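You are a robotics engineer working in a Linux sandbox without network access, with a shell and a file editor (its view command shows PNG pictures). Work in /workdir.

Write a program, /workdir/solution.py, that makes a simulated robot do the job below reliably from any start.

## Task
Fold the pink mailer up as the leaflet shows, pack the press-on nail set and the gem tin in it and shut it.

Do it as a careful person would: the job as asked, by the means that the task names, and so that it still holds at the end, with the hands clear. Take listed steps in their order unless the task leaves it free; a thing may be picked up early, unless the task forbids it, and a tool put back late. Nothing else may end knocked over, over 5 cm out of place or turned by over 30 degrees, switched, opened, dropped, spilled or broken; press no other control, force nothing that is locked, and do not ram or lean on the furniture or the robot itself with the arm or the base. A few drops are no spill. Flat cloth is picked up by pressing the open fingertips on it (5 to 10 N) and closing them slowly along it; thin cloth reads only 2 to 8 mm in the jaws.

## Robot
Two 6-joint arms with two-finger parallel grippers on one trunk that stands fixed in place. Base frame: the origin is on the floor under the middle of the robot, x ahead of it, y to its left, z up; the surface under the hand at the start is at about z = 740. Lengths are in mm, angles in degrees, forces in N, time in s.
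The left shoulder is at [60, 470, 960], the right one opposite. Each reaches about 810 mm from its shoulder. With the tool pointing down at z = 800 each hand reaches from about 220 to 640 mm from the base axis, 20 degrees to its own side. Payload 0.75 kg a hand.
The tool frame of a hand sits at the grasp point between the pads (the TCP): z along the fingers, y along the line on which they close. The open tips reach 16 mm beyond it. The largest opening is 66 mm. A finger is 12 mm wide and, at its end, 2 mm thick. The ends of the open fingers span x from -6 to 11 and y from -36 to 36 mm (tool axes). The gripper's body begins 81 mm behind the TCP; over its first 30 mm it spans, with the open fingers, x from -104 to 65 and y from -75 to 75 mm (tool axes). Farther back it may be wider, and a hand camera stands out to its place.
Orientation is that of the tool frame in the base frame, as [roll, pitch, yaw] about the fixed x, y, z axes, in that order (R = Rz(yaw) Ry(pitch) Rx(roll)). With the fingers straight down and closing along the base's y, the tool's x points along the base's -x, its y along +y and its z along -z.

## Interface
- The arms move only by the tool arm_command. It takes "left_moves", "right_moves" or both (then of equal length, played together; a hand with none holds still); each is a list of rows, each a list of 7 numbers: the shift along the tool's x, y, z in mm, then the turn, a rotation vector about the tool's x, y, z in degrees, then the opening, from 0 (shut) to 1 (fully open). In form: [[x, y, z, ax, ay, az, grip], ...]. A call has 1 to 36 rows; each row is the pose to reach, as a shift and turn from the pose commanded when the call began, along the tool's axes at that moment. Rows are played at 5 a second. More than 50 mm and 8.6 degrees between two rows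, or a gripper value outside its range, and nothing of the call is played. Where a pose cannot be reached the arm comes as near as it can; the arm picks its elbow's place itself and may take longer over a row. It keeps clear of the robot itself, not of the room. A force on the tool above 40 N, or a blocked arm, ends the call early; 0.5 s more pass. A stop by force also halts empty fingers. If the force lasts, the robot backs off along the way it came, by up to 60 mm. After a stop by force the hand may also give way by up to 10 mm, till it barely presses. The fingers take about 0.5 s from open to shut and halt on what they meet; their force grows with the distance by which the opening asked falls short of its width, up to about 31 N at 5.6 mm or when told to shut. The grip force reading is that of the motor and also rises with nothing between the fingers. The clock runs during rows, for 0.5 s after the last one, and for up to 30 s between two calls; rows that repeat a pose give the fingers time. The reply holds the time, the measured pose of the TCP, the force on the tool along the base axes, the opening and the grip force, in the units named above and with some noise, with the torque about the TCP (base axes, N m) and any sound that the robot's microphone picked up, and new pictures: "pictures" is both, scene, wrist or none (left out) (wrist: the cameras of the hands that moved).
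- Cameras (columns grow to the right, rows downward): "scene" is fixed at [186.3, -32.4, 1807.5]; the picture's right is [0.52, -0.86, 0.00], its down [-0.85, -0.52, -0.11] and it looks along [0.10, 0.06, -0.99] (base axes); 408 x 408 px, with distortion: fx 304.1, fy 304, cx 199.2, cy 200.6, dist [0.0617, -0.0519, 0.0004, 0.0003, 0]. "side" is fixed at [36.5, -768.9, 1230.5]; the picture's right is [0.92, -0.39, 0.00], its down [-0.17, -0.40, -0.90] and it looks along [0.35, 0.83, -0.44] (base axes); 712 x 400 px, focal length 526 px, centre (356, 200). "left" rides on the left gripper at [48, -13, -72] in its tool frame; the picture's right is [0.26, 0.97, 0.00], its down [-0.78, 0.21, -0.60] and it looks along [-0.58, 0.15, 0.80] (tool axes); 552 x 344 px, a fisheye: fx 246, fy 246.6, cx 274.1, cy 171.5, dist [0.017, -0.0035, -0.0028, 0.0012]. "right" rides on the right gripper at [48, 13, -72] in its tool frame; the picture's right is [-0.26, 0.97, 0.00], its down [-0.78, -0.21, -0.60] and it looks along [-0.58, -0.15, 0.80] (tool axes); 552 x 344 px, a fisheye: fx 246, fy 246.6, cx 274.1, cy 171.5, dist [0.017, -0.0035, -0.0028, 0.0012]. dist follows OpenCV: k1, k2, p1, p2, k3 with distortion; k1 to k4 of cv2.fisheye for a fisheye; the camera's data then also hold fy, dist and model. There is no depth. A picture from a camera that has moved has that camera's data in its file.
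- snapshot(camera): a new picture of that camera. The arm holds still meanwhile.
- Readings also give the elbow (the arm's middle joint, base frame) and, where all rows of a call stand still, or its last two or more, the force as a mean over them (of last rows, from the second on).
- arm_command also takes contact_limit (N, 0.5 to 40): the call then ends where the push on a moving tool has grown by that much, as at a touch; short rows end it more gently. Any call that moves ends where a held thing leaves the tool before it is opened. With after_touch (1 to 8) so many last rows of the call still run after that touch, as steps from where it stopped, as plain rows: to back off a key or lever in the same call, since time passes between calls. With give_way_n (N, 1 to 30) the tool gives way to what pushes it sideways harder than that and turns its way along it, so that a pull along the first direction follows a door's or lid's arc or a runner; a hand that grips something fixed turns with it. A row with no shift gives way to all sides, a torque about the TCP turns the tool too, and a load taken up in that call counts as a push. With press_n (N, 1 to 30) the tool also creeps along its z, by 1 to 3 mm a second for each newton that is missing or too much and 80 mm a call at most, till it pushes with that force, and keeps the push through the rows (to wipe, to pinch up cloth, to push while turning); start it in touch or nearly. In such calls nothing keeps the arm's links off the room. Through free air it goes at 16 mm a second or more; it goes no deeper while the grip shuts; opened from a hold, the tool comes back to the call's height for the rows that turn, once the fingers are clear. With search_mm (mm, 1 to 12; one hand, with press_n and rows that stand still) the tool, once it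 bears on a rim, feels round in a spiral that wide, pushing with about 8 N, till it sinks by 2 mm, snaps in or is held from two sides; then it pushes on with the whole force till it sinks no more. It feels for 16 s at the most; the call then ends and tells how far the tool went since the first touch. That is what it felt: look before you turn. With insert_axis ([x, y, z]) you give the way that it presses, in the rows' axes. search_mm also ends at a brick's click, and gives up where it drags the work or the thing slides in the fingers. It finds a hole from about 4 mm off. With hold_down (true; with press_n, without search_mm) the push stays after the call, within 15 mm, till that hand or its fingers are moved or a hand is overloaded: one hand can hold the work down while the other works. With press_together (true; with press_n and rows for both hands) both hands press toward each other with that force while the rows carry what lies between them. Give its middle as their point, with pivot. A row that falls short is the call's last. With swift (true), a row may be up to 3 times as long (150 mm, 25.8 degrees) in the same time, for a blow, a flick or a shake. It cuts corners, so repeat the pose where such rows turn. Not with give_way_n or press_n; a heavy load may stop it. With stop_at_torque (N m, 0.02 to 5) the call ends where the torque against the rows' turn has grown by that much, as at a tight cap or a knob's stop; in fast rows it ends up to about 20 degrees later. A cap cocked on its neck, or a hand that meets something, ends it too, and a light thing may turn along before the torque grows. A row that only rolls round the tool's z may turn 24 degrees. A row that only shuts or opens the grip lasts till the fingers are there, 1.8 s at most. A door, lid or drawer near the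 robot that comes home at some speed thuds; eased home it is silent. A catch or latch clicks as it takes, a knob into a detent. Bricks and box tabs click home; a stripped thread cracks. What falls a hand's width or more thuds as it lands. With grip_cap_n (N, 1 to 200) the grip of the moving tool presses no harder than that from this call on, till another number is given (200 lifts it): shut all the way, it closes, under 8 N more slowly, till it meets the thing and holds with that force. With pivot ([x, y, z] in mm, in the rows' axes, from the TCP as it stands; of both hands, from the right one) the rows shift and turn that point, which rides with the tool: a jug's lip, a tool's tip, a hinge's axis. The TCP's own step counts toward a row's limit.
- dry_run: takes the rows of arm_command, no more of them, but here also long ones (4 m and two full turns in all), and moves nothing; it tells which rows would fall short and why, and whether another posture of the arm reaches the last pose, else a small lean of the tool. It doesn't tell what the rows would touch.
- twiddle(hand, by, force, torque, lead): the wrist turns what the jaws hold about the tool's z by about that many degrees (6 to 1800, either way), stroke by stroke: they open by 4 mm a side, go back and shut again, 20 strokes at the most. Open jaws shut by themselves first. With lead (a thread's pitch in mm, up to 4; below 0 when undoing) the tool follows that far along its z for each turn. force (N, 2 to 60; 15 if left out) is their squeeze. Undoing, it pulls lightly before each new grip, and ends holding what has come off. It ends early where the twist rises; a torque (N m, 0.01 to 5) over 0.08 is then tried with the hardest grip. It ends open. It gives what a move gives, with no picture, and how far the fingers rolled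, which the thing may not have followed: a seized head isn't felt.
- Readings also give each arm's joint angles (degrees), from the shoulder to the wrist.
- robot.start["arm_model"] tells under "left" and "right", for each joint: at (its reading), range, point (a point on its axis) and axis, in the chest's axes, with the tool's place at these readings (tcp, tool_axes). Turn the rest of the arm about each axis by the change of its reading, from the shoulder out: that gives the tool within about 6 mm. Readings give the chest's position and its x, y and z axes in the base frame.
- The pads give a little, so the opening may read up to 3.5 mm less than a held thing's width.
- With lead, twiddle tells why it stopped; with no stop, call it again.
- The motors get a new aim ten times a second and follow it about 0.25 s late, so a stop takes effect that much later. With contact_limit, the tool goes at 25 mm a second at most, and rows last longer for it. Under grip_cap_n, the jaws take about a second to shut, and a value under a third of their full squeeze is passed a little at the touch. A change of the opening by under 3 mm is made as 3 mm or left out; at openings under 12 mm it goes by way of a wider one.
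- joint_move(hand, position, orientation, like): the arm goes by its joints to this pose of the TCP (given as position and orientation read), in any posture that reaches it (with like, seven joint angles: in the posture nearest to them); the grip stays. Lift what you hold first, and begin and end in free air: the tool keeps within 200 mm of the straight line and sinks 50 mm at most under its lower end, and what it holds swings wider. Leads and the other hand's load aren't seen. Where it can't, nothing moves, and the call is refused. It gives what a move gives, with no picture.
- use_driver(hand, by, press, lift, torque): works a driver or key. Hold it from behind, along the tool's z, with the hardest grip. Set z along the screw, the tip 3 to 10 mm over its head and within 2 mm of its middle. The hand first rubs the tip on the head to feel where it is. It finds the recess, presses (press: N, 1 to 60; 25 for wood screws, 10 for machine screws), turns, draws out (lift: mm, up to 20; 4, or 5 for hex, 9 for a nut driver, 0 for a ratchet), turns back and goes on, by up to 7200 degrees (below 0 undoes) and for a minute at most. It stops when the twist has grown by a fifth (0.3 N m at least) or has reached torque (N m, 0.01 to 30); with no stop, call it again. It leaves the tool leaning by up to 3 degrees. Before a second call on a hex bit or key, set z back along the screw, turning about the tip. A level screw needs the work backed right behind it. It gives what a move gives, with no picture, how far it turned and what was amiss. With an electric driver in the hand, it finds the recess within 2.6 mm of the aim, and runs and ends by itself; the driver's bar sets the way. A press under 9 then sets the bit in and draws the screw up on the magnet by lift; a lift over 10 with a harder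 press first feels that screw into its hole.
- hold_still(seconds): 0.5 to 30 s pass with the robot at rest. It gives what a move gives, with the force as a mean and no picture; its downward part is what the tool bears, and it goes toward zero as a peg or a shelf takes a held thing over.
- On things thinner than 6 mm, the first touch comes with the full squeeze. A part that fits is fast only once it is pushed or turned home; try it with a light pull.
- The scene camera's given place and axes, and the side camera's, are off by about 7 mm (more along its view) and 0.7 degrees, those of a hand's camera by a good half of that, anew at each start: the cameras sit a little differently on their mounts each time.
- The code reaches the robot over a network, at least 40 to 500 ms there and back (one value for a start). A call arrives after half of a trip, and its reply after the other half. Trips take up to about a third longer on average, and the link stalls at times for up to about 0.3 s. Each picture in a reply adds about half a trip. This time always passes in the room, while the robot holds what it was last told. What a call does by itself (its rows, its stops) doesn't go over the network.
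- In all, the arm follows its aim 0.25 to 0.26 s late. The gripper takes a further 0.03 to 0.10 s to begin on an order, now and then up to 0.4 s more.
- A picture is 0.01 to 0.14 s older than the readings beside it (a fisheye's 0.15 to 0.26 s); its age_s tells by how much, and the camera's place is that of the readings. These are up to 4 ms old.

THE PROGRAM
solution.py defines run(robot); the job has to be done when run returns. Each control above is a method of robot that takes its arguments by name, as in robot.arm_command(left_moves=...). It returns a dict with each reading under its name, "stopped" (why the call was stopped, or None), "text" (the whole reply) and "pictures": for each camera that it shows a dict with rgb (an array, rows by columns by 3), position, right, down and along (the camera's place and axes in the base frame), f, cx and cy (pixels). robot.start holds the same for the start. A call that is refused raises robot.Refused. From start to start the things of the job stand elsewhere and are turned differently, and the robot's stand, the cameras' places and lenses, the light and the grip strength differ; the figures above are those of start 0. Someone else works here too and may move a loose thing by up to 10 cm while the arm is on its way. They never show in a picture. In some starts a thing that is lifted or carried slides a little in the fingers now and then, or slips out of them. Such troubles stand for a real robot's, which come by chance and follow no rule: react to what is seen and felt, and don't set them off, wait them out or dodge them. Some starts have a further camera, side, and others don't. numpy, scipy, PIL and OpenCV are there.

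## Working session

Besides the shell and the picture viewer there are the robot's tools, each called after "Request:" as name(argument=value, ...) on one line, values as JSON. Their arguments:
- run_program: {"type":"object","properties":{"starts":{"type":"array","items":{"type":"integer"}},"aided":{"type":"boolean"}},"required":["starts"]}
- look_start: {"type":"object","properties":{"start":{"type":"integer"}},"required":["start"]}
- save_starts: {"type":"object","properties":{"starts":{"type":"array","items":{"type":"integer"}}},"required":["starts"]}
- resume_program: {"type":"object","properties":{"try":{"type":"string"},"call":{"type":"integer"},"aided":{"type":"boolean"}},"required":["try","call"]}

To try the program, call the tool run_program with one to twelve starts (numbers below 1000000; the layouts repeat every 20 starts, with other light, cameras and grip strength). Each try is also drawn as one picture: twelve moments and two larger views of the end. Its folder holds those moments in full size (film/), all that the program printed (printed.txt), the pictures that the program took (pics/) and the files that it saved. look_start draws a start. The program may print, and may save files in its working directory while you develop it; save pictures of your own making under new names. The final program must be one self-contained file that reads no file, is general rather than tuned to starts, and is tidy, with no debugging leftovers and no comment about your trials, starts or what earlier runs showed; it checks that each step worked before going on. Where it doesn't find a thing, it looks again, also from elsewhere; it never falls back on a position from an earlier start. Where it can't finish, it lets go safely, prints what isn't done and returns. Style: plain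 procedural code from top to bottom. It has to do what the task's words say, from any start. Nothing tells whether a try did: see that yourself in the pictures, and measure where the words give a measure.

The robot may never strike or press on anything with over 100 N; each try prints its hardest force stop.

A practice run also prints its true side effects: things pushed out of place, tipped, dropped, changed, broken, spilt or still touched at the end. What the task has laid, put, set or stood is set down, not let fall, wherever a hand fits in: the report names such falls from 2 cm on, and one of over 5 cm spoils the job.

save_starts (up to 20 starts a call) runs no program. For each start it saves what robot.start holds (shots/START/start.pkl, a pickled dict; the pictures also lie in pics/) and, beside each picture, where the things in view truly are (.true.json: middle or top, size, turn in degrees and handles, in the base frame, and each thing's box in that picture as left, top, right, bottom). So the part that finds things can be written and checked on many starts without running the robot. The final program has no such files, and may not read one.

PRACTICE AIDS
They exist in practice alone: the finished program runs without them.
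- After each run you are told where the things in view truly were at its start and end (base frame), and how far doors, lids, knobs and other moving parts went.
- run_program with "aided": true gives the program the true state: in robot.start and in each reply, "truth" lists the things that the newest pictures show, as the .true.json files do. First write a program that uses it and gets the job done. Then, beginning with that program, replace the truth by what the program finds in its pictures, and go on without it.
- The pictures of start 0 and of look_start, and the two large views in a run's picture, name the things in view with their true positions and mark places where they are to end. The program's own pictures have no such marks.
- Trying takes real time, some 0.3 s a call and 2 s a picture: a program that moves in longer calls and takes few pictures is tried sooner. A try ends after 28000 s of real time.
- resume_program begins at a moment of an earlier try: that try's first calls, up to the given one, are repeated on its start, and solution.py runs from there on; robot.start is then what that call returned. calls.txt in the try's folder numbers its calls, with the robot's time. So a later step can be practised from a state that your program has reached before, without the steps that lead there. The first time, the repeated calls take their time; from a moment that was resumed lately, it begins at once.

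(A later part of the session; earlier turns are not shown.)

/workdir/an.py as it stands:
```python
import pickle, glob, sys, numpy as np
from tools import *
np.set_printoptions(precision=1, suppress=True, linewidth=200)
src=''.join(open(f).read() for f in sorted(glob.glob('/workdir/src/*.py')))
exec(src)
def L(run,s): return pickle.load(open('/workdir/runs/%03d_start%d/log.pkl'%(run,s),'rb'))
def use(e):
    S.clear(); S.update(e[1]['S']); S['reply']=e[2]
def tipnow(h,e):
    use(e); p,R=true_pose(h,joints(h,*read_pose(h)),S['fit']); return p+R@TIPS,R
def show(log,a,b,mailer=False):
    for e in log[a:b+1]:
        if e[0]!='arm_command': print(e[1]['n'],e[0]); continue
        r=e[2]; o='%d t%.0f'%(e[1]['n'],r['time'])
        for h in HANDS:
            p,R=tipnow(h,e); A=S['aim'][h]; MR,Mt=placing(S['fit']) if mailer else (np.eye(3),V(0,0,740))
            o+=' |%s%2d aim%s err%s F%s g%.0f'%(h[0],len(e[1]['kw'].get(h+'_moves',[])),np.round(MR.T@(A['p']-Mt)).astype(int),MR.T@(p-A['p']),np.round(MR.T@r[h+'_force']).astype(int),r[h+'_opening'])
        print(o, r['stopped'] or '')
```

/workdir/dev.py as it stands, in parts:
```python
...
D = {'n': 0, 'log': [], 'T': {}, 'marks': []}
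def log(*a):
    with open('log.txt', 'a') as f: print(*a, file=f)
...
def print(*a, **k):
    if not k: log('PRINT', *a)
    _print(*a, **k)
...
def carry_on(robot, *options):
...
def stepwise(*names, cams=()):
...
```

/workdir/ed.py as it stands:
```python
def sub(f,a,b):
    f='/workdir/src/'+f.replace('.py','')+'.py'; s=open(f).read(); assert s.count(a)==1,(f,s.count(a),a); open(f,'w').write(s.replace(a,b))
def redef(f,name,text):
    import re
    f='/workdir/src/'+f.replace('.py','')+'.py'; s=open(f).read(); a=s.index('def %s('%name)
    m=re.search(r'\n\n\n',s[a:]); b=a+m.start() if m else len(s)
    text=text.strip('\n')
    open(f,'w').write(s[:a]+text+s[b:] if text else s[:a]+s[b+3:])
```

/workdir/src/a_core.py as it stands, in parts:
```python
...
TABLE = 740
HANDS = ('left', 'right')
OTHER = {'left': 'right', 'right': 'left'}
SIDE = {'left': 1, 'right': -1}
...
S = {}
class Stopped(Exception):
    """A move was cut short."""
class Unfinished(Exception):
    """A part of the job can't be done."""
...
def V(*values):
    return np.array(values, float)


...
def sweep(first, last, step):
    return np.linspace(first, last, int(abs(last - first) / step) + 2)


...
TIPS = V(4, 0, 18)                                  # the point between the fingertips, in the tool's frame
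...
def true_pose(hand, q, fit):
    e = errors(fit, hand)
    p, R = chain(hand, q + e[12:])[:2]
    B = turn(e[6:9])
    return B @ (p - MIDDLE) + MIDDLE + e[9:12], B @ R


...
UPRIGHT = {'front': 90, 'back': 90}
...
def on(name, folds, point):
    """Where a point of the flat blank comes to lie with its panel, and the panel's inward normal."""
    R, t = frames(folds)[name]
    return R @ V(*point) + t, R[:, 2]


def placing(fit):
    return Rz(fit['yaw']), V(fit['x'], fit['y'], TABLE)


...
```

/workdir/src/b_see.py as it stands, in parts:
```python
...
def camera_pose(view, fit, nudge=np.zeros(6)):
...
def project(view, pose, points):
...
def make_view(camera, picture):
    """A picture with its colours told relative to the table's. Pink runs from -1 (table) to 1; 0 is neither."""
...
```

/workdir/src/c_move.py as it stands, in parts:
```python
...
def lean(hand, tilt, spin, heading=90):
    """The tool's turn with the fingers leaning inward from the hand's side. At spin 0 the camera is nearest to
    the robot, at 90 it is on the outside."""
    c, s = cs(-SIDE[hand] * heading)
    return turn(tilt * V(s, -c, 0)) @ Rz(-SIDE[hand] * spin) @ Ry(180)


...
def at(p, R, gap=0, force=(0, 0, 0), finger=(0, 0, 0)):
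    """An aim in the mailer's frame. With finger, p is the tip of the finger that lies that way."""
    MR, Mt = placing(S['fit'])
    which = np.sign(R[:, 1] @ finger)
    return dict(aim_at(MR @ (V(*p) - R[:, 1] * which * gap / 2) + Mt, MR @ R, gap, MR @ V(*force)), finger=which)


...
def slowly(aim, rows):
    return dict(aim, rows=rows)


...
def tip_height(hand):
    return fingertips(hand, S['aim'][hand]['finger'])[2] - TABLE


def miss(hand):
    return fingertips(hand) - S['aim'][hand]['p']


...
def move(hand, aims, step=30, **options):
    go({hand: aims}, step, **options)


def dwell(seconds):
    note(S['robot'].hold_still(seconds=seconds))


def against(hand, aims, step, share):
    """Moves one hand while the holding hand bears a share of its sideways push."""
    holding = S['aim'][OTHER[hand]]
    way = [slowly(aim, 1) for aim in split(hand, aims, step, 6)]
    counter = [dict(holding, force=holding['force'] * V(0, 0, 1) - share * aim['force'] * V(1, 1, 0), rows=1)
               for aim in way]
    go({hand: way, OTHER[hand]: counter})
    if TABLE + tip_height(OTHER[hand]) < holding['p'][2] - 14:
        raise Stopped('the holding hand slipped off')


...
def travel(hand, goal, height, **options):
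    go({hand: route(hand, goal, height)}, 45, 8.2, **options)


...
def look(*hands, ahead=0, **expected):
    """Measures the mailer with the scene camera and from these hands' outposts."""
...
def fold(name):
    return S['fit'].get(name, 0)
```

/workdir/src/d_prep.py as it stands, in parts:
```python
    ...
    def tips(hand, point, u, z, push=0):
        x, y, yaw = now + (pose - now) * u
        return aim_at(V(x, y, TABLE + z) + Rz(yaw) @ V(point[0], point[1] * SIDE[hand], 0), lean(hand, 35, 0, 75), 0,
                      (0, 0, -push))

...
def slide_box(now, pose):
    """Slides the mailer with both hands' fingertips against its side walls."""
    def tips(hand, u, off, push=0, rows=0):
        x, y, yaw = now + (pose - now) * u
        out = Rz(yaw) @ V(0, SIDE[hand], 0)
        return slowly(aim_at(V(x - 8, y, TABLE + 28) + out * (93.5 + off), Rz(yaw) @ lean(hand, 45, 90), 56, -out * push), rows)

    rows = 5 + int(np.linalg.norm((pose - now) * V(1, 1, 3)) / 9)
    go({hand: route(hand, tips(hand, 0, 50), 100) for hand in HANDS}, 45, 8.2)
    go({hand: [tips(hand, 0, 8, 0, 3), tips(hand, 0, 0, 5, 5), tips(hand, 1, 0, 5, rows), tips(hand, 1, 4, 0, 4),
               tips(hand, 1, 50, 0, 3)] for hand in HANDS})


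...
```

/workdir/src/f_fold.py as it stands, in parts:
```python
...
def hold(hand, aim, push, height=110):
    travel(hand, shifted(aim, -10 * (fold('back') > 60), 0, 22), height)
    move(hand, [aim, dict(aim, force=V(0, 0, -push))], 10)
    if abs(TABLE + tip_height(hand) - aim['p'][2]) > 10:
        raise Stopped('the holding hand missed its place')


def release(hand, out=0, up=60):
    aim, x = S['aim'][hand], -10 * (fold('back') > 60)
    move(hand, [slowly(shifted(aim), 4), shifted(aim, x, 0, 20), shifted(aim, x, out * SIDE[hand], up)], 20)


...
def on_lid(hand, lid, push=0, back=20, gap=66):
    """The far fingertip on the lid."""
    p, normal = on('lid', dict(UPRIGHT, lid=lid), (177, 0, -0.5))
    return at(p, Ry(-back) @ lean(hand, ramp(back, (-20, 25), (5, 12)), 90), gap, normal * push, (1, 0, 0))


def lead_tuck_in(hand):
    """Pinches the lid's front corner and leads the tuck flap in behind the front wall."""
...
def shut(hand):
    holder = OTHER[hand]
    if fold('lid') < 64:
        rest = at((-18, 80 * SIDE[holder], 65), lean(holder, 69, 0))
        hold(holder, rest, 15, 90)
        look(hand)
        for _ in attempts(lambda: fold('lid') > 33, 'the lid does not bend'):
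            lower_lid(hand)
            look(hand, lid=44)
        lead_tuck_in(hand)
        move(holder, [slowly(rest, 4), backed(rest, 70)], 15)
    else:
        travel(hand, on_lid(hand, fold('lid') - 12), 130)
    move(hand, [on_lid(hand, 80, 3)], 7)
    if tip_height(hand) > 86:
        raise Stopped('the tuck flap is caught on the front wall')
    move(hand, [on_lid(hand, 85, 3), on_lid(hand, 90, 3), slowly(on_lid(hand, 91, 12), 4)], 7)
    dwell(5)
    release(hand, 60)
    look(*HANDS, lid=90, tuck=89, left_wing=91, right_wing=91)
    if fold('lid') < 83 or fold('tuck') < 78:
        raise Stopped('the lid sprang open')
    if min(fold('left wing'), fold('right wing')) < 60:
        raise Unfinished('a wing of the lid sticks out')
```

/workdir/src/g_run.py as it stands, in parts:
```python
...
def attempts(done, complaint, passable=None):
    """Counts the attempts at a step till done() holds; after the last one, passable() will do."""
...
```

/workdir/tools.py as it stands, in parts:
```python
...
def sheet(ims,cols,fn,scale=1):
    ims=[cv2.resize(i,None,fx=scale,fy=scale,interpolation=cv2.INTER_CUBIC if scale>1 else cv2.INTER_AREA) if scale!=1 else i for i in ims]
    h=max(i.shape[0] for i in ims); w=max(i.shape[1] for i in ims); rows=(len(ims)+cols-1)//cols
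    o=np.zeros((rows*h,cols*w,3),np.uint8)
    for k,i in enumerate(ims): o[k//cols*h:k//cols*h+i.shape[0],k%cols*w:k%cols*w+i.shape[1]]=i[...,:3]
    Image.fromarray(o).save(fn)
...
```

View /workdir/t.png

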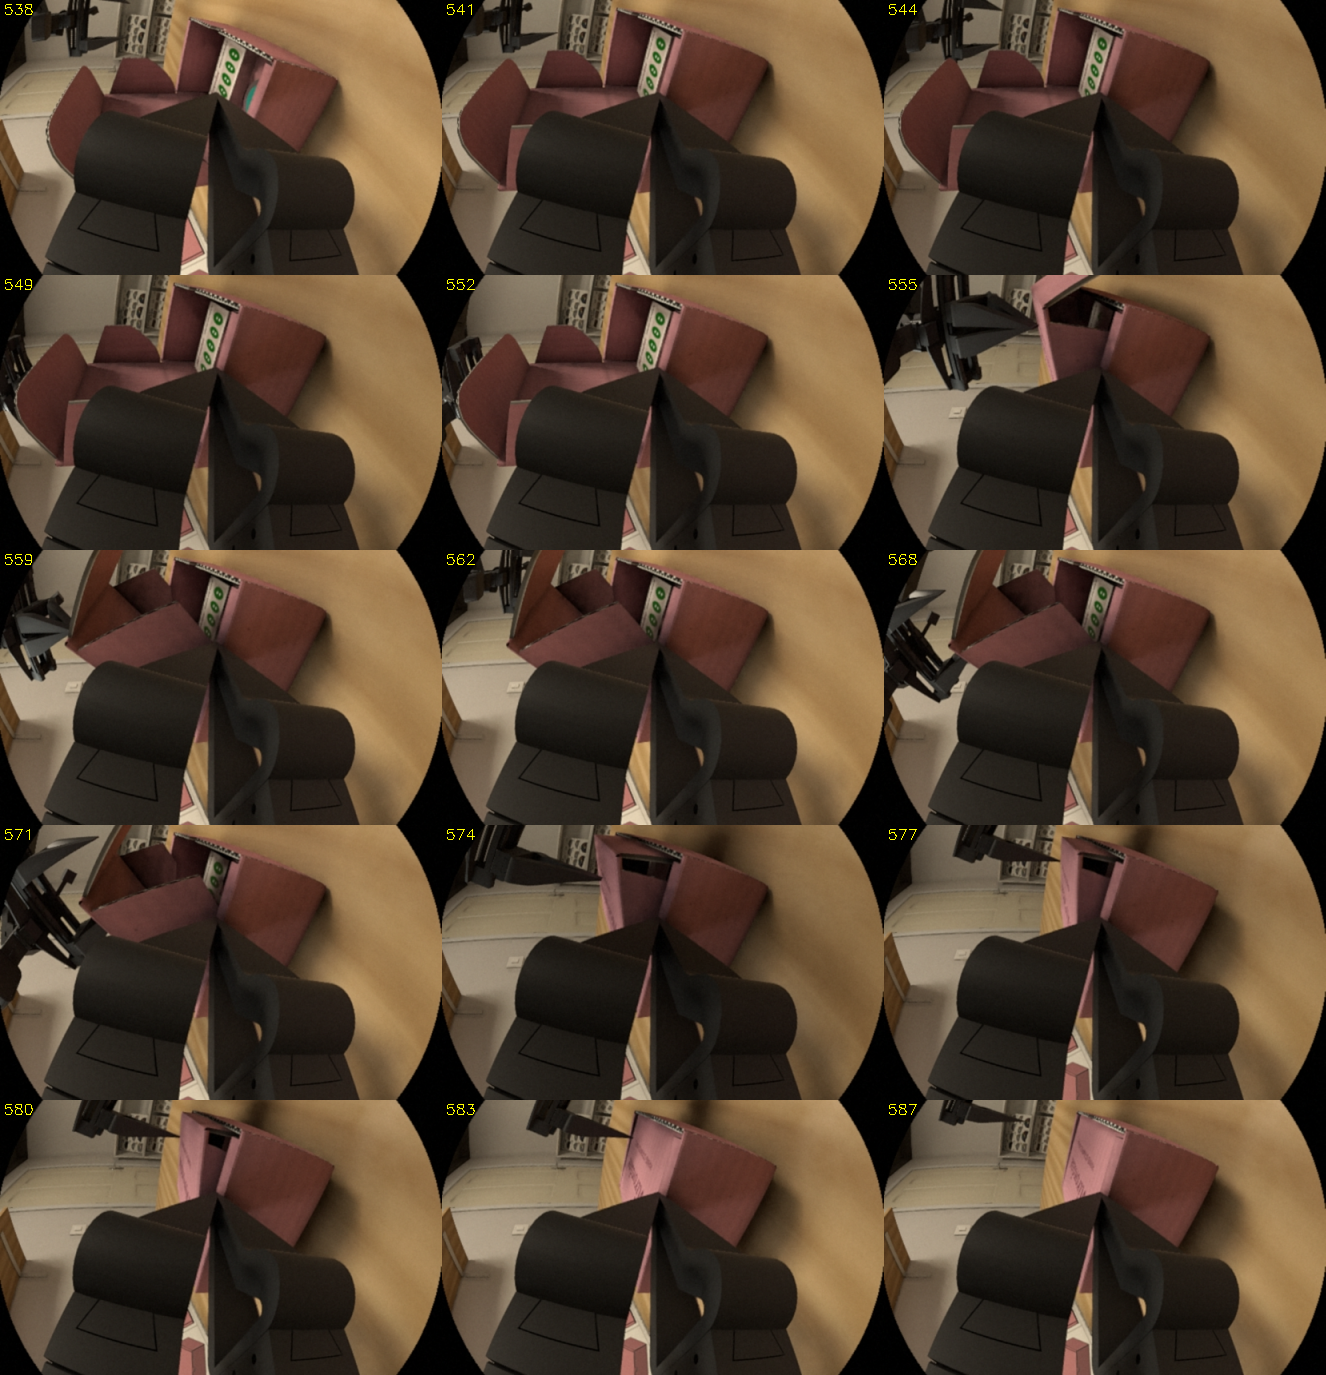

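```bash
cd /workdir && python - <<'EOF'
from an import *
l=L(99,17)
ims=[]
for n in (538,541,562,577,587):
    e=[x for x in l if x[1]['n']==n][0]; use(e)
    v=make_view('left',e[2]['pictures']['left']); pose=camera_pose(v,S['fit'])
    im=e[2]['pictures']['left']['rgb']; k=5; x0,y0=225,60
    im=np.clip((im[y0:y0+100,x0:x0+100]/255.)**0.6*255,0,255).astype(np.uint8)
    im=cv2.resize(im,None,fx=k,fy=k,interpolation=cv2.INTER_CUBIC)
    MR,Mt=placing(S['fit'])
    if n<570:
      for y,z,c in ((89.8,60.4,(0,255,0)),(80,61.5,(0,200,255))):
        P=np.array([[x,y,z] for x in range(-52,20,4)])@MR.T+Mt
        for u,w in project(v,pose,P): cv2.circle(im,(int((u-x0+.5)*k),int((w-y0+.5)*k)),2,c,-1)
    p,R=true_pose('left',v['joints'],S['fit'])
    for x in (-5,0,5):
        u,w=project(v,pose,np.array([p+R@(TIPS+V(x,0,0))]))[0]; cv2.circle(im,(int((u-x0+.5)*k),int((w-y0+.5)*k)),3,(255,255,0),-1)
    ims.append(im)
sheet(ims,3,'t.png')
EOF
```

```text
(no output)
```

View /workdir/t.png

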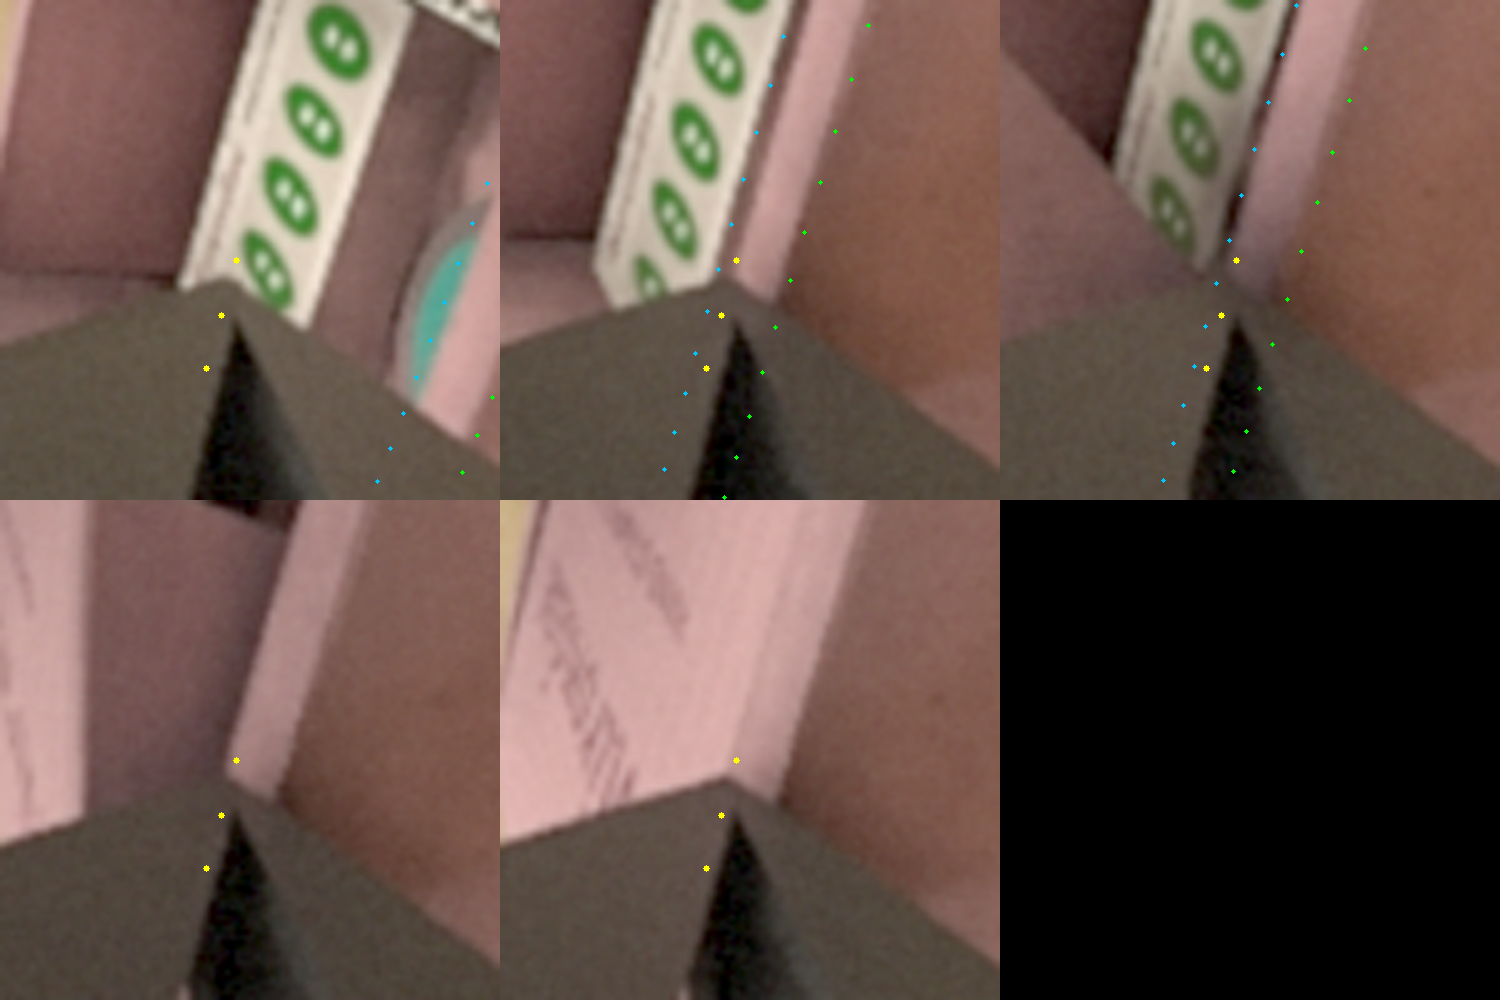

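```bash
cd /workdir && python - <<'EOF'
from an import *
l=L(98,17)
show(l,524,533,True)
l=L(98,19)
show(l,492,497,True)
EOF
for s in 1 3 6 7 17 18 19; do echo $s $(grep -A400 "## pack nail" runs/098_start$s/log.txt | grep -E "##| see " | sed -E 's/^[0-9]+ see [slr]+ \(([-0-9]+) ([-0-9]+) ([-0-9]+)\).*/\1,\2,\3/; s/^[0-9]+ ## ([a-z_]+) .*/[\1]/' ); done
```

```text
524 t1327 |l13 aim[ -8 143  28] err[ 0.9  1.7 -0.9] F[-7  4  4] g56 |r13 aim[  -8 -144   28] err[-1.1  1.9  4.6] F[-7 -4  4] g56 
525 t1332 |l23 aim[-37 143  28] err[ 2.   1.1 -1.9] F[ 6 -5 -6] g56 |r23 aim[ -34 -144   28] err[1.6 4.7 2.3] F[ 6  4 -6] g56 
526 t1335 |l13 aim[  0 240 135] err[ 1.5  1.1 -2. ] F[ 2  1 -5] g65 |r13 aim[   0 -240  135] err[-0.   1.7  1.1] F[ 0 -1 -5] g65 
527 snapshot
528 snapshot
529 snapshot
530 t1339 |l13 aim[ -8 143  28] err[-1.   1.1 -2. ] F[-6  4  5] g56 |r13 aim[  -8 -144   28] err[1.4 4.5 2.8] F[-6 -3  5] g56 
531 t1345 |l23 aim[-37 141  28] err[ 1.5  3.6 -1.6] F[ 6 -5 -6] g56 |r23 aim[ -34 -146   28] err[1.  4.2 2.9] F[ 7  4 -6] g56 
532 t1348 |l13 aim[  0 240 135] err[ 1.8  2.1 -0.8] F[ 3  0 -4] g65 |r13 aim[   0 -240  135] err[1.2 0.9 2.6] F[ 0 -1 -6] g66 
533 snapshot
492 t1384 |l13 aim[ -8 144  28] err[-0.   0.  -0.1] F[-6  3  4] g57 |r13 aim[  -8 -143   28] err[-1.5  0.7  2.6] F[-6 -4  4] g56 
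493 t1389 |l22 aim[-32 143  28] err[-0.3  1.4 -1. ] F[ 6 -4 -6] g57 |r22 aim[ -33 -144   28] err[-1.6  2.7  1.8] F[ 6  5 -7] g56 
494 t1392 |l13 aim[  0 240 135] err[-0.5  1.5  0.8] F[ 3 -1 -4] g66 |r13 aim[   0 -240  135] err[-2.8 -0.8  0.6] F[ 2 -1 -6] g66 
495 snapshot
496 snapshot
497 snapshot
1 [pack] 399,0,1 401,1,1 [pack] 400,-0,1 400,1,1 [fold_tuck] 400,-0,1 401,-2,1 401,-1,1 [fold_wing] 402,0,1 402,1,1 402,-0,1 [fold_wing] 401,-2,1 402,-2,1 402,-1,1 [shut] 402,-2,1 402,-2,1 403,-2,1
3 [pack] 399,-2,2 401,-3,3 [pack] 402,-4,3 401,-3,3 [fold_tuck] 402,-4,3 403,-4,3 402,-3,3 [fold_wing] 403,-1,4 402,0,4 402,-3,4 [fold_wing] 402,-3,4 403,-4,4 402,-3,4 [shut] 402,-4,4 402,-4,4 402,-3,4
6 [pack] 399,5,-0 403,3,-0 [pack] 403,2,-0 402,3,-0 [fold_tuck] 402,1,-0 404,1,-1 403,2,-0 [fold_wing] 404,4,0 404,4,-0 404,2,-0 [fold_wing] 406,1,-0 405,-1,-1 405,-0,-1 [shut] 406,-0,-2 405,-1,-1 403,1,-1
7 [pack] 400,-0,1 401,-0,1 [pack] 401,-1,1 401,-0,1 [fold_tuck] 402,-1,0 403,-3,0 402,-2,1 [fold_wing] 404,-2,1 403,-1,2 402,-2,1 [fold_wing] 403,-3,1 403,-3,1 403,-3,1 [shut] 403,-3,1 404,-3,0 404,-3,2
17 [pack] 404,1,-3 412,2,-0 [pack] 412,3,-0 412,2,-0 411,5,-1 [fold_tuck] 411,3,-1 412,2,-1 415,2,-2 414,2,-1 [fold_wing] 415,3,-1 415,3,-1 416,4,-0 417,4,-0 416,3,-1 [fold_wing] 416,3,-1 416,2,-1 418,-0,-2 418,-1,-1 418,0,-0 [shut] 418,2,-1 418,3,-0 419,1,-1 418,1,-1 399,171,-60
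18 [pack] 396,3,2 398,4,2 [pack] 398,4,2 398,4,2 [fold_tuck] 396,3,3 398,3,2 398,3,2 [fold_wing] 398,4,3 397,6,3 398,4,3 [fold_wing] 398,3,3 397,2,2 396,3,2 [shut] 396,3,2 393,1,-0 394,1,-0
19 [pack] 410,2,-1 411,3,-1 413,2,-1 [pack] 413,2,-0 413,1,-0 413,2,-0 [fold_tuck] 413,3,0 413,1,1 414,0,-0 413,1,0 [fold_wing] 413,2,-0 414,4,0 414,4,0 414,2,0 [fold_wing] 413,2,0 415,1,-0 415,0,-0 414,0,0 [shut] 414,2,0 414,2,-0 415,1,-0 414,0,0 414,1,0
```

```bash
cd /workdir && python - <<'EOF'
from ed import *
sub('f_fold',"rest = at((-18, 80 * SIDE[holder], 65), lean(holder, 69, 0))\n        hold(holder, rest, 15, 90)","rest = at((-18, 80 * SIDE[holder], 65), lean(holder, 69, 0), 16, finger=(0, 0, -1))\n        hold(holder, rest, 13, 90)")
sub('f_fold',"if abs(TABLE + tip_height(hand) - aim['p'][2]) > 10:","if abs(miss(hand)[2]) > 10:")
sub('c_move',"if TABLE + tip_height(OTHER[hand]) < holding['p'][2] - 14:","if miss(OTHER[hand])[2] < -14:")
sub('d_prep',"tips(hand, 0, 0, 5, 5), tips(hand, 1, 0, 5, rows), tips(hand, 1, 4, 0, 4)","tips(hand, 0, -2, 8, 5), tips(hand, 1, -2, 8, rows), tips(hand, 1, 4, 0, 4)")
EOF
cat > x2.py <<'EOF'
def main(robot):
    D['watch'] = (1,)
    D['until']='fold_tuck right'
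    carry_on(robot,('098_start17',523),('098_start16',391))
real_see=see
def see(tag='',*c):
    D['hands']=HANDS; real_see(tag,*c)
EOF
./mk x2.py; cat > lw <<'EOF'
#!/bin/sh
cut -c1-230 runs/$1*/log.txt | sed -E 's/ (lfe|lbe|rfe|rbe|low|row|liw|riw|rwt)=[0-9\/]+//g' | tail -n +${2:-1}
EOF
chmod +x lw
```

```text
(no output)
```

Request:
resume_program(try="098_start17", call=523, aided=true)

```text
start 17: the program ran to its end; ended at 1442 s after 84 calls; force stops 0; side effects: order box left roll is still touched; order box lid is still touched; order nails does not stay where it was left; order gems does not stay where it was left; order box does not stay where it was left; picture: runs/100_start17/film.png
truly, at the start (base frame, mm): pink mailer middle [406.0, 109.0, 741.0], turned -75.0 degrees; press-on nail set middle [319.0, -176.0, 748.0], turned 45.0 degrees; pink mailer inside top [410.0, 110.0, 743.0], turned -75.0 degrees; gem tin middle [337.0, 379.0, 748.0], turned -102.0 degrees; pink mailer right front ear middle [356.0, -15.0, 741.0], turned to -0.0 degrees (shut 90.0, open 0.0); pink mailer right wall top middle [444.0, -37.0, 741.0], turned to -0.0 degrees (shut 90.0, open 0.0); pink mailer right outer wall middle [436.0, -5.0, 741.0], turned to -0.0 degrees (shut 90.0, open 0.0); pink mailer right inner wall middle [452.0, -68.0, 741.0], turned to -0.0 degrees (shut 90.0, open 0.0); pink mailer front wall middle [328.0, 89.0, 741.0], turned to 0.0 degrees (shut 90.0, open 0.0); pink mailer left inner wall middle [360.0, 286.0, 741.0], turned to -0.0 degrees (shut 90.0, open 0.0); pink mailer left wall top middle [368.0, 255.0, 741.0], turned to -0.0 degrees (shut 90.0, open 0.0); pink mailer right back ear middle [510.0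, 25.0, 741.0], turned to 0.0 degrees (shut 90.0, open 0.0); pink mailer left back ear middle [456.0, 233.0, 741.0], turned to 0.0 degrees (shut 90.0, open 0.0); pink mailer left outer wall middle [376.0, 223.0, 741.0], turned to -0.0 degrees (shut 90.0, open 0.0); pink mailer left lid wing middle [536.0, 245.0, 741.0], turned to 0.0 degrees (shut 90.0, open 0.0); pink mailer back wall middle [484.0, 130.0, 741.0], turned to -0.0 degrees (shut 90.0, open 0.0)
truly, at the end (base frame, mm): pink mailer middle [467.0, 333.0, 850.0], turned -119.0 degrees; press-on nail set middle [439.0, 307.0, 812.0], turned 104.0 degrees; pink mailer inside top [466.0, 330.0, 853.0], turned -119.0 degrees; gem tin middle [452.0, 354.0, 838.0], turned 109.0 degrees; pink mailer left lid wing middle [408.0, 375.0, 947.0], turned to 90.2 degrees (shut 90.0, open 0.0); pink mailer left wall top middle [439.0, 386.0, 935.0], turned to 82.2 degrees (shut 90.0, open 0.0); pink mailer left inner wall middle [464.0, 383.0, 922.0], turned to 97.0 degrees (shut 90.0, open 0.0); pink mailer left outer wall middle [468.0, 387.0, 927.0], turned to 89.5 degrees (shut 90.0, open 0.0); pink mailer left front ear middle [463.0, 408.0, 907.0], turned to 89.4 degrees (shut 90.0, open 0.0); pink mailer lid middle [377.0, 315.0, 904.0], turned to 29.1 degrees (shut 90.0, open 0.0); pink mailer tuck flap middle [323.0, 357.0, 894.0], turned to 52.1 degrees (shut 90.0, open 0.0); pink mailer front wall middle [430.0, 375.0, 832.0], turned to 90.5 degrees (shut 90.0, open 0.0); pink mailer back wall middle [449.0, 293.0, 890.0], turned to 89.9 degrees (shut 90.0, open 0.0); pink mailer right lid wing middle [358.0, 284.0, 833.0], turned to 90.6 degrees (shut 90.0, open 0.0); pink mailer right wall top middle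 [385.0, 285.0, 810.0], turned to 93.8 degrees (shut 90.0, open 0.0); pink mailer right outer wall middle [411.0, 282.0, 796.0], turned to 89.6 degrees (shut 90.0, open 0.0)
truly, parts that move: pink mailer right front ear turns from 90 (shut) to 0 (open) degrees: -0 at the start, -0 to 90 on the way, 89.8 at the end; pink mailer right wall top turns from 90 (shut) to 0 (open) degrees: -0 at the start, -0 to 94.1 on the way, 93.8 at the end; pink mailer right outer wall turns from 90 (shut) to 0 (open) degrees: -0 at the start, -0 to 89.6 on the way, 89.6 at the end; pink mailer right inner wall turns from 90 (shut) to 0 (open) degrees: -0 at the start, -0 to 85.5 on the way, 85.5 at the end; pink mailer front wall turns from 90 (shut) to 0 (open) degrees: 0 at the start, 0 to 91.3 on the way, 90.5 at the end; pink mailer left inner wall turns from 90 (shut) to 0 (open) degrees: -0 at the start, -0 to 99.7 on the way, 97 at the end; pink mailer left wall top turns from 90 (shut) to 0 (open) degrees: -0 at the start, -0 to 94 on the way, 82.2 at the end; pink mailer right back ear turns from 90 (shut) to 0 (open) degrees: 0 at the start, 0 to 0 on the way, 0 at the end
The job is not finished: the mailer is not to be seen.
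```

```bash
cd /workdir; ./lw 100
```

```text
resume 098_start17 523
523 ## shut right t=1323
525 w L(-7 146 27) e(1 3 -1) F(-7 5 4) R(-10 -141 33) e(-2 2 5) F(-7 -3 4) | f=90 b=90 t=65 lwt=94 lwi=90 rwi=91 | (415 -1 741) -1.0 
527 w L(-35 144 26) e(1 2 -2) F(8 -4 -7) R(-33 -140 31) e(2 5 3) F(6 4 -6) | f=90 b=90 t=65 lwt=94 lwi=90 rwi=91 | (415 1 741) -1.0 
529 w L(1 241 134) e(1 1 -1) F(3 1 -4) R(0 -238 136) e(0 2 1) F(0 -0 -6) | f=90 b=90 t=65 lwt=94 lwi=90 rwi=91 | (415 1 741) -1.0 
532 see slr (417 2 -1)e(2.2 1.5 0.0) lwt=90/94 d0.01
534 w L(-10 144 25) e(-2 0 -3) F(-7 3 5) R(-6 -140 31) e(2 4 3) F(-5 -4 5) | f=90 b=90 t=65 lwt=94 lwi=90 rwi=91 | (415 1 741) -1.0 
536 w L(-36 144 27) e(2 3 -1) F(6 -5 -7) R(-31 -142 31) e(2 5 3) F(6 6 -6) | f=90 b=90 t=65 lwt=94 lwi=90 rwi=91 | (415 2 741) -1.0 
538 w L(0 242 133) e(0 2 -2) F(-1 1 -6) R(1 -240 138) e(1 0 3) F(-0 -1 -4) | f=90 b=90 t=65 lwt=94 lwi=90 rwi=91 | (415 2 741) -1.0 
541 see slr (418 3 -1)e(2.5 1.0 -0.0) lwt=90/94 d0.01
543 w L(-27 78 92) e(1 1 -2) F(-7 5 4) R(-22 -242 140) e(2 2 5) F(0 -1 -5) | f=90 b=90 t=65 lwt=94 lwi=90 rwi=91 | (415 2 741) -1.0 
545 w L(-17 78 70) e(1 1 -3) F(-10 7 22) R(-21 -242 141) e(2 2 6) F(1 0 -2) | f=90 b=90 t=65 lwt=86 lwi=90 rwi=91 | (415 1 741) -1.0 
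547 w L(-17 78 70) e(1 1 -3) F(-10 6 20) R(-0 -240 137) e(-0 -0 2) F(-8 -4 -0) | f=90 b=90 t=65 lwt=86 lwi=90 rwi=91 | (415 1 741) -1.0 
549 see sr (419 2 -2)e(3.8 0.6 -0.7) lwt=90/86 d0.00
551 w L(-19 80 70) e(1 1 -3) F(-9 6 20) R(74 -21 174) e(-1 5 -1) F(-3 -3 3) | f=90 b=90 t=65 lwt=86 lwi=90 rwi=91 | (416 1 741) -1.0 
553 w L(-19 79 70) e(1 1 -3) F(-9 6 19) R(72 2 141) e(2 2 3) F(-15 -12 -1) | f=90 b=90 t=65 lwt=86 lwi=90 rwi=91 | (416 1 741) -1.0 
555 w L(-18 79 70) e(2 1 -3) F(-3 3 16) R(-18 1 87) e(5 1 6) F(1 -1 7) | f=90 b=91 l=69 t=65 lwt=86 lwi=105 rwi=91 | (416 0 741) -2.0 
558 w L(-18 79 70) e(2 0 -3) F(-4 4 19) R(18 -23 156) e(1 -0 -5) F(10 11 -2) | f=90 b=91 l=40 t=65 lwt=86 lwi=93 rwi=91 | (416 0 741) -2.0 
560 w L(-18 79 70) e(2 0 -3) F(-4 4 17) R(1 -237 137) e(1 3 2) F(7 2 -3) | f=90 b=91 l=40 t=65 lwt=86 lwi=93 rwi=91 | (416 0 741) -2.0 
562 see sr (418 0 -1)e(1.8 0.3 0.7) l=41/40 lwt=90/86 d0.01
563 SHORT right hand  row 12 (row 12: the arm is stretched; short by 7.0 mm and 0.0 degrees)
565 w L(-16 80 70) e(2 0 -3) F(-4 2 17) R(9 -18 162) e(-3 1 -6) F(2 -0 0) | f=90 b=91 l=40 t=65 lwt=86 lwi=93 rwi=91 | (416 0 741) -2.0 
567 w L(-16 80 70) e(3 0 -3) F(-3 2 16) R(-16 -3 123) e(-7 -3 -11) F(10 7 0) | f=90 b=91 l=51 t=65 lwt=86 lwi=94 rwi=91 | (416 0 741) -2.0 
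569 w L(-16 81 70) e(3 1 -2) F(-3 3 18) R(-48 -5 63) e(-5 -5 -6) F(5 6 3) | f=89 b=91 l=78 t=65 lwt=87 lwi=90 rwi=91 | (417 0 741) -1.0 
571 w L(-21 144 94) e(-2 -1 -4) F(7 -4 -10) R(-55 -1 61) e(-12 -1 -8) F(2 5 3) | f=89 b=91 l=78 t=65 lwt=80 lwi=90 rwi=91 | (412 72 753) -3.0 7
573 w L(-21 144 94) e(-2 -1 -4) F(7 -5 -8) R(-55 -1 57) e(-11 -1 -5) F(0 2 7) | f=90 b=91 l=78 t=62 lwt=80 lwi=90 rwi=91 | (412 72 753) -2.0 7
575 w L(-20 146 94) e(-1 1 -4) F(7 -4 -9) R(-54 1 53) e(-8 1 3) F(1 2 20) | f=91 b=91 l=78 t=43 lwt=80 lwi=90 rwi=91 | (413 74 753) -2.0 7
578 w L(-21 146 94) e(-2 1 -3) F(4 -2 -7) R(-62 -62 104) e(-6 -2 -6) F(6 9 -3) | f=91 b=91 l=53 t=52 lwt=80 lwi=90 rwi=91 | (413 75 753) -2.0 8
580 w L(-0 237 140) e(-0 -3 5) F(4 -3 4) R(-7 -242 133) e(-7 -2 -2) F(-6 -2 0) | f=91 b=90 l=18 t=45 lwt=84 lwi=92 rwi=91 | (479 143 827) -28.0 70
582 w L(-0 238 139) e(-0 -2 4) F(4 -2 5) R(-7 -239 132) e(-7 1 -3) F(8 5 -2) | f=91 b=90 l=18 t=45 lwt=84 lwi=92 rwi=91 | (479 144 827) -27.0 70
584 w L(-1 238 138) e(-1 -2 3) F(4 -1 4) R(-0 -241 135) e(-0 -1 0) F(9 5 -2) | f=91 b=90 l=18 t=45 lwt=83 lwi=92 rwi=91 | (479 144 827) -27.0 70
586 w L(-0 239 138) e(-0 -1 3) F(3 -2 3) R(-1 -242 135) e(-1 -2 0) F(-7 -5 0) | f=90 b=90 l=18 t=45 lwt=83 lwi=92 rwi=91 | (480 144 827) -27.0 71
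588 w L(-1 239 138) e(-1 -1 3) F(4 -2 3) R(1 -241 136) e(1 -1 1) F(1 -1 2) | f=90 b=90 l=18 t=45 lwt=83 lwi=92 rwi=91 | (480 144 827) -27.0 71
590 w L(-1 239 138) e(-1 -1 3) F(2 -1 3) R(-1 -240 132) e(-1 -0 -3) F(0 2 -3) | f=90 b=90 l=18 t=45 lwt=83 lwi=92 rwi=91 | (480 144 827) -27.0 71
593 LOST slr (418 0 -1)e(-62.2 -144.7 25.7) TILT71 f=87/90 l=90/18 t=89/45 lwt=90/83 lwi=91/92 rwi=91/91 d0.51
595 w L(39 244 170) e(-1 4 -5) F(-11 4 -3) R(38 -241 174) e(-2 -1 -1) F(-10 -3 -1) | f=90 b=90 l=26 t=51 lwt=82 lwi=90 rwi=91 | (523 153 854) -25.0 69
598 LOST slr (418 0 -1)e(-105.2 -152.7 23.7) TILT69 f=87/90 l=90/27 t=89/51 lwt=90/82 lwi=91/90 rwi=91/91 d0.62
600 w L(-40 243 171) e(0 3 -4) F(11 -4 -1) R(-38 -239 174) e(2 1 -1) F(9 4 -1) | f=90 b=90 l=29 t=52 lwt=82 lwi=90 rwi=91 | (446 155 855) -24.0 69
603 LOST slr (418 0 -1)e(-28.2 -154.7 22.7) TILT69 f=87/90 l=90/29 t=89/52 lwt=90/82 lwi=91/90 rwi=91/91 d0.55
PRINT The job is not finished: the mailer is not to be seen.
605 w L(-40 260 268) e(-0 4 -5) F(-0 0 -7) R(-41 -256 273) e(-1 -1 0) F(-0 0 -5) | f=90 b=90 l=29 t=52 lwt=82 lwi=90 rwi=91 | (445 172 950) -25.0 69
607 w L(-25 402 188) e(1 3 -2) F(1 -1 3) R(-11 -400 190) e(-2 1 -0) F(1 1 4) | f=90 b=90 l=29 t=52 lwt=82 lwi=90 rwi=91 | (467 333 850) -29.0 68
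```

```bash
cd /workdir && python - <<'EOF'
from ed import *
redef('f_fold','lower_lid','''
def lower_lid(hand):
    """Bends the lid's crease so that the lid stays half down. The flat of the shut fingers bears straight down on
    the lid's top corner, so the box needs no holding."""
    def press(lid, off=0):
        R = lean(hand, 74, 0)
        corner = on('lid', dict(UPRIGHT, lid=lid), (210, 72 * SIDE[hand], 0))[0]
        return at(corner + V(-9, 0, off) - R @ V(0, 17 * SIDE[hand], -40), R, 0, (0, 0, -2 * (off == 0)))

    first = max(8, fold('lid'))
    travel(hand, press(first, 35), 190)
    move(hand, [press(lid) for lid in sweep(first + 6, 75, 6)], 8)
    dwell(3)
    move(hand, [press(60, 3), press(45, 8), press(35, 35)], 12)
''')
redef('f_fold','shut','''
def shut(hand):
    if fold('lid') < 64:
        for _ in attempts(lambda: fold('lid') > 33, 'the lid does not bend'):
            lower_lid(hand)
            look(*HANDS, lid=44)
        lead_tuck_in(hand)
    else:
        travel(hand, on_lid(hand, fold('lid') - 12), 130)
    move(hand, [on_lid(hand, 80, 3)], 7)
    if tip_height(hand) > 86:
        raise Stopped('the tuck flap is caught on the front wall')
    move(hand, [on_lid(hand, 85, 3), on_lid(hand, 90, 3), slowly(on_lid(hand, 91, 12), 4)], 7)
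    dwell(5)
    release(hand, 60)
    look(*HANDS, lid=90, tuck=89, left_wing=91, right_wing=91)
    if fold('lid') < 83 or fold('tuck') < 78:
        raise Stopped('the lid sprang open')
    if min(fold('left wing'), fold('right wing')) < 60:
        raise Unfinished('a wing of the lid sticks out')
''')
from an import *
for h in HANDS: print(h,(lean(h,74,0)@V(0,17*SIDE[h],0)), lean(h,74,0)[:,0])
EOF
cat > x2.py <<'EOF'
def main(robot):
    g=globals(); inner=slide_box
    def sb(now,pose):
        keep=g['go']
        def single(plans,*a,**k):
            if len(plans['left'])==5 and not a:
                for i in range(5): keep({h:[plans[h][i]] for h in plans}); see('sb')
            else: keep(plans,*a,**k)
        g['go']=single
        try: inner(now,pose)
        finally: g['go']=keep
    g['slide_box']=sb
    stepwise('lower_lid','lead_tuck_in')
    D['until']='fold_tuck right'
    carry_on(robot,('098_start17',523),('098_start16',391),('093_start0',529),('093_start14',475))
real_see=see
def see(tag='',*c):
    D['hands']=HANDS if tag=='sb' else ['right']; real_see(tag,*c)
EOF
./mk x2.py
```

```text
left [  0.    4.7 -16.3] [-1. -0. -0.]
right [  0.   -4.7 -16.3] [-1.  0. -0.]
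```

Request:
resume_program(try="098_start17", call=523, aided=true)

```text
start 17: the program ran to its end; ended at 1810 s after 477 calls; force stops 0; side effects: none; picture: runs/101_start17/film.png
truly, at the start (base frame, mm): pink mailer middle [406.0, 109.0, 741.0], turned -75.0 degrees; press-on nail set middle [319.0, -176.0, 748.0], turned 45.0 degrees; pink mailer inside top [410.0, 110.0, 743.0], turned -75.0 degrees; gem tin middle [337.0, 379.0, 748.0], turned -102.0 degrees; pink mailer right front ear middle [356.0, -15.0, 741.0], turned to -0.0 degrees (shut 90.0, open 0.0); pink mailer right wall top middle [444.0, -37.0, 741.0], turned to -0.0 degrees (shut 90.0, open 0.0); pink mailer right outer wall middle [436.0, -5.0, 741.0], turned to -0.0 degrees (shut 90.0, open 0.0); pink mailer right inner wall middle [452.0, -68.0, 741.0], turned to -0.0 degrees (shut 90.0, open 0.0); pink mailer front wall middle [328.0, 89.0, 741.0], turned to 0.0 degrees (shut 90.0, open 0.0); pink mailer left inner wall middle [360.0, 286.0, 741.0], turned to -0.0 degrees (shut 90.0, open 0.0); pink mailer left wall top middle [368.0, 255.0, 741.0], turned to -0.0 degrees (shut 90.0, open 0.0); pink mailer right back ear middle [510.0, 25.0, 741.0], turned to 0.0 degrees (shut 90.0, open 0.0); pink mailer left back ear middle [456.0, 233.0, 741.0], turned to 0.0 degrees (shut 90.0, open 0.0); pink mailer left outer wall middle [376.0, 223.0, 741.0], turned to -0.0 degrees (shut 90.0, open 0.0); pink mailer left lid wing middle [536.0, 245.0, 741.0], turned to 0.0 degrees (shut 90.0, open 0.0); pink mailer back wall middle [484.0, 130.0, 741.0], turned to -0.0 degrees (shut 90.0, open 0.0)
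truly, at the end (base frame, mm): pink mailer middle [437.0, 1.0, 741.0], turned -90.0 degrees; press-on nail set middle [438.0, -39.0, 751.0], turned 179.0 degrees; gem tin middle [431.0, 56.0, 752.0], turned -163.0 degrees; pink mailer left wall top middle [437.0, 87.0, 800.0], turned to 93.6 degrees (shut 90.0, open 0.0); pink mailer left lid wing middle [435.0, 79.0, 814.0], turned to 89.6 degrees (shut 90.0, open 0.0); pink mailer right wall top middle [437.0, -84.0, 800.0], turned to 93.6 degrees (shut 90.0, open 0.0); pink mailer right lid wing middle [435.0, -75.0, 814.0], turned to 90.8 degrees (shut 90.0, open 0.0); pink mailer left outer wall middle [437.0, 90.0, 771.0], turned to 89.6 degrees (shut 90.0, open 0.0); pink mailer right outer wall middle [437.0, -87.0, 771.0], turned to 89.6 degrees (shut 90.0, open 0.0); pink mailer left front ear middle [408.0, 86.0, 769.0], turned to 90.1 degrees (shut 90.0, open 0.0); purple towel middle [618.0, 614.0, 763.0], its own corners [[540.0, 678.0, 743.0], [612.0, 561.0, 742.0], [729.0, 557.0, 743.0], [584.0, 696.0, 751.0]], 25% lying open; pink mailer left inner wall middle [437.0, 83.0, 771.0], turned to 85.7 degrees (shut 90.0, open 0.0); pink mailer right inner wall middle [437.0, -80.0, 771.0], turned to 85.7 degrees (shut 90.0, open 0.0); pink mailer tuck flap middle [384.0, 1.0, 855.0], turned to 52.5 degrees (shut 90.0, open 0.0); pink mailer lid middle [448.0, 1.0, 831.0], turned to 51.7 degrees (shut 90.0, open 0.0); pink mailer front wall middle [386.0, 1.0, 771.0], turned to 90.5 degrees (shut 90.0, open 0.0)
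truly, parts that move: pink mailer right front ear turns from 90 (shut) to 0 (open) degrees: -0 at the start, -0 to 91.1 on the way, 89.9 at the end; pink mailer right wall top turns from 90 (shut) to 0 (open) degrees: -0 at the start, -0 to 94.1 on the way, 93.6 at the end; pink mailer right outer wall turns from 90 (shut) to 0 (open) degrees: -0 at the start, -0 to 90.4 on the way, 89.6 at the end; pink mailer right inner wall turns from 90 (shut) to 0 (open) degrees: -0 at the start, -0 to 85.7 on the way, 85.7 at the end; pink mailer front wall turns from 90 (shut) to 0 (open) degrees: 0 at the start, 0 to 91.3 on the way, 90.5 at the end; pink mailer left inner wall turns from 90 (shut) to 0 (open) degrees: -0 at the start, -0 to 85.7 on the way, 85.7 at the end; pink mailer left wall top turns from 90 (shut) to 0 (open) degrees: -0 at the start, -0 to 94 on the way, 93.6 at the end; pink mailer right back ear turns from 90 (shut) to 0 (open) degrees: 0 at the start, 0 to 0 on the way, 0 at the end
The job is not finished: the mailer cannot be brought within reach.
```

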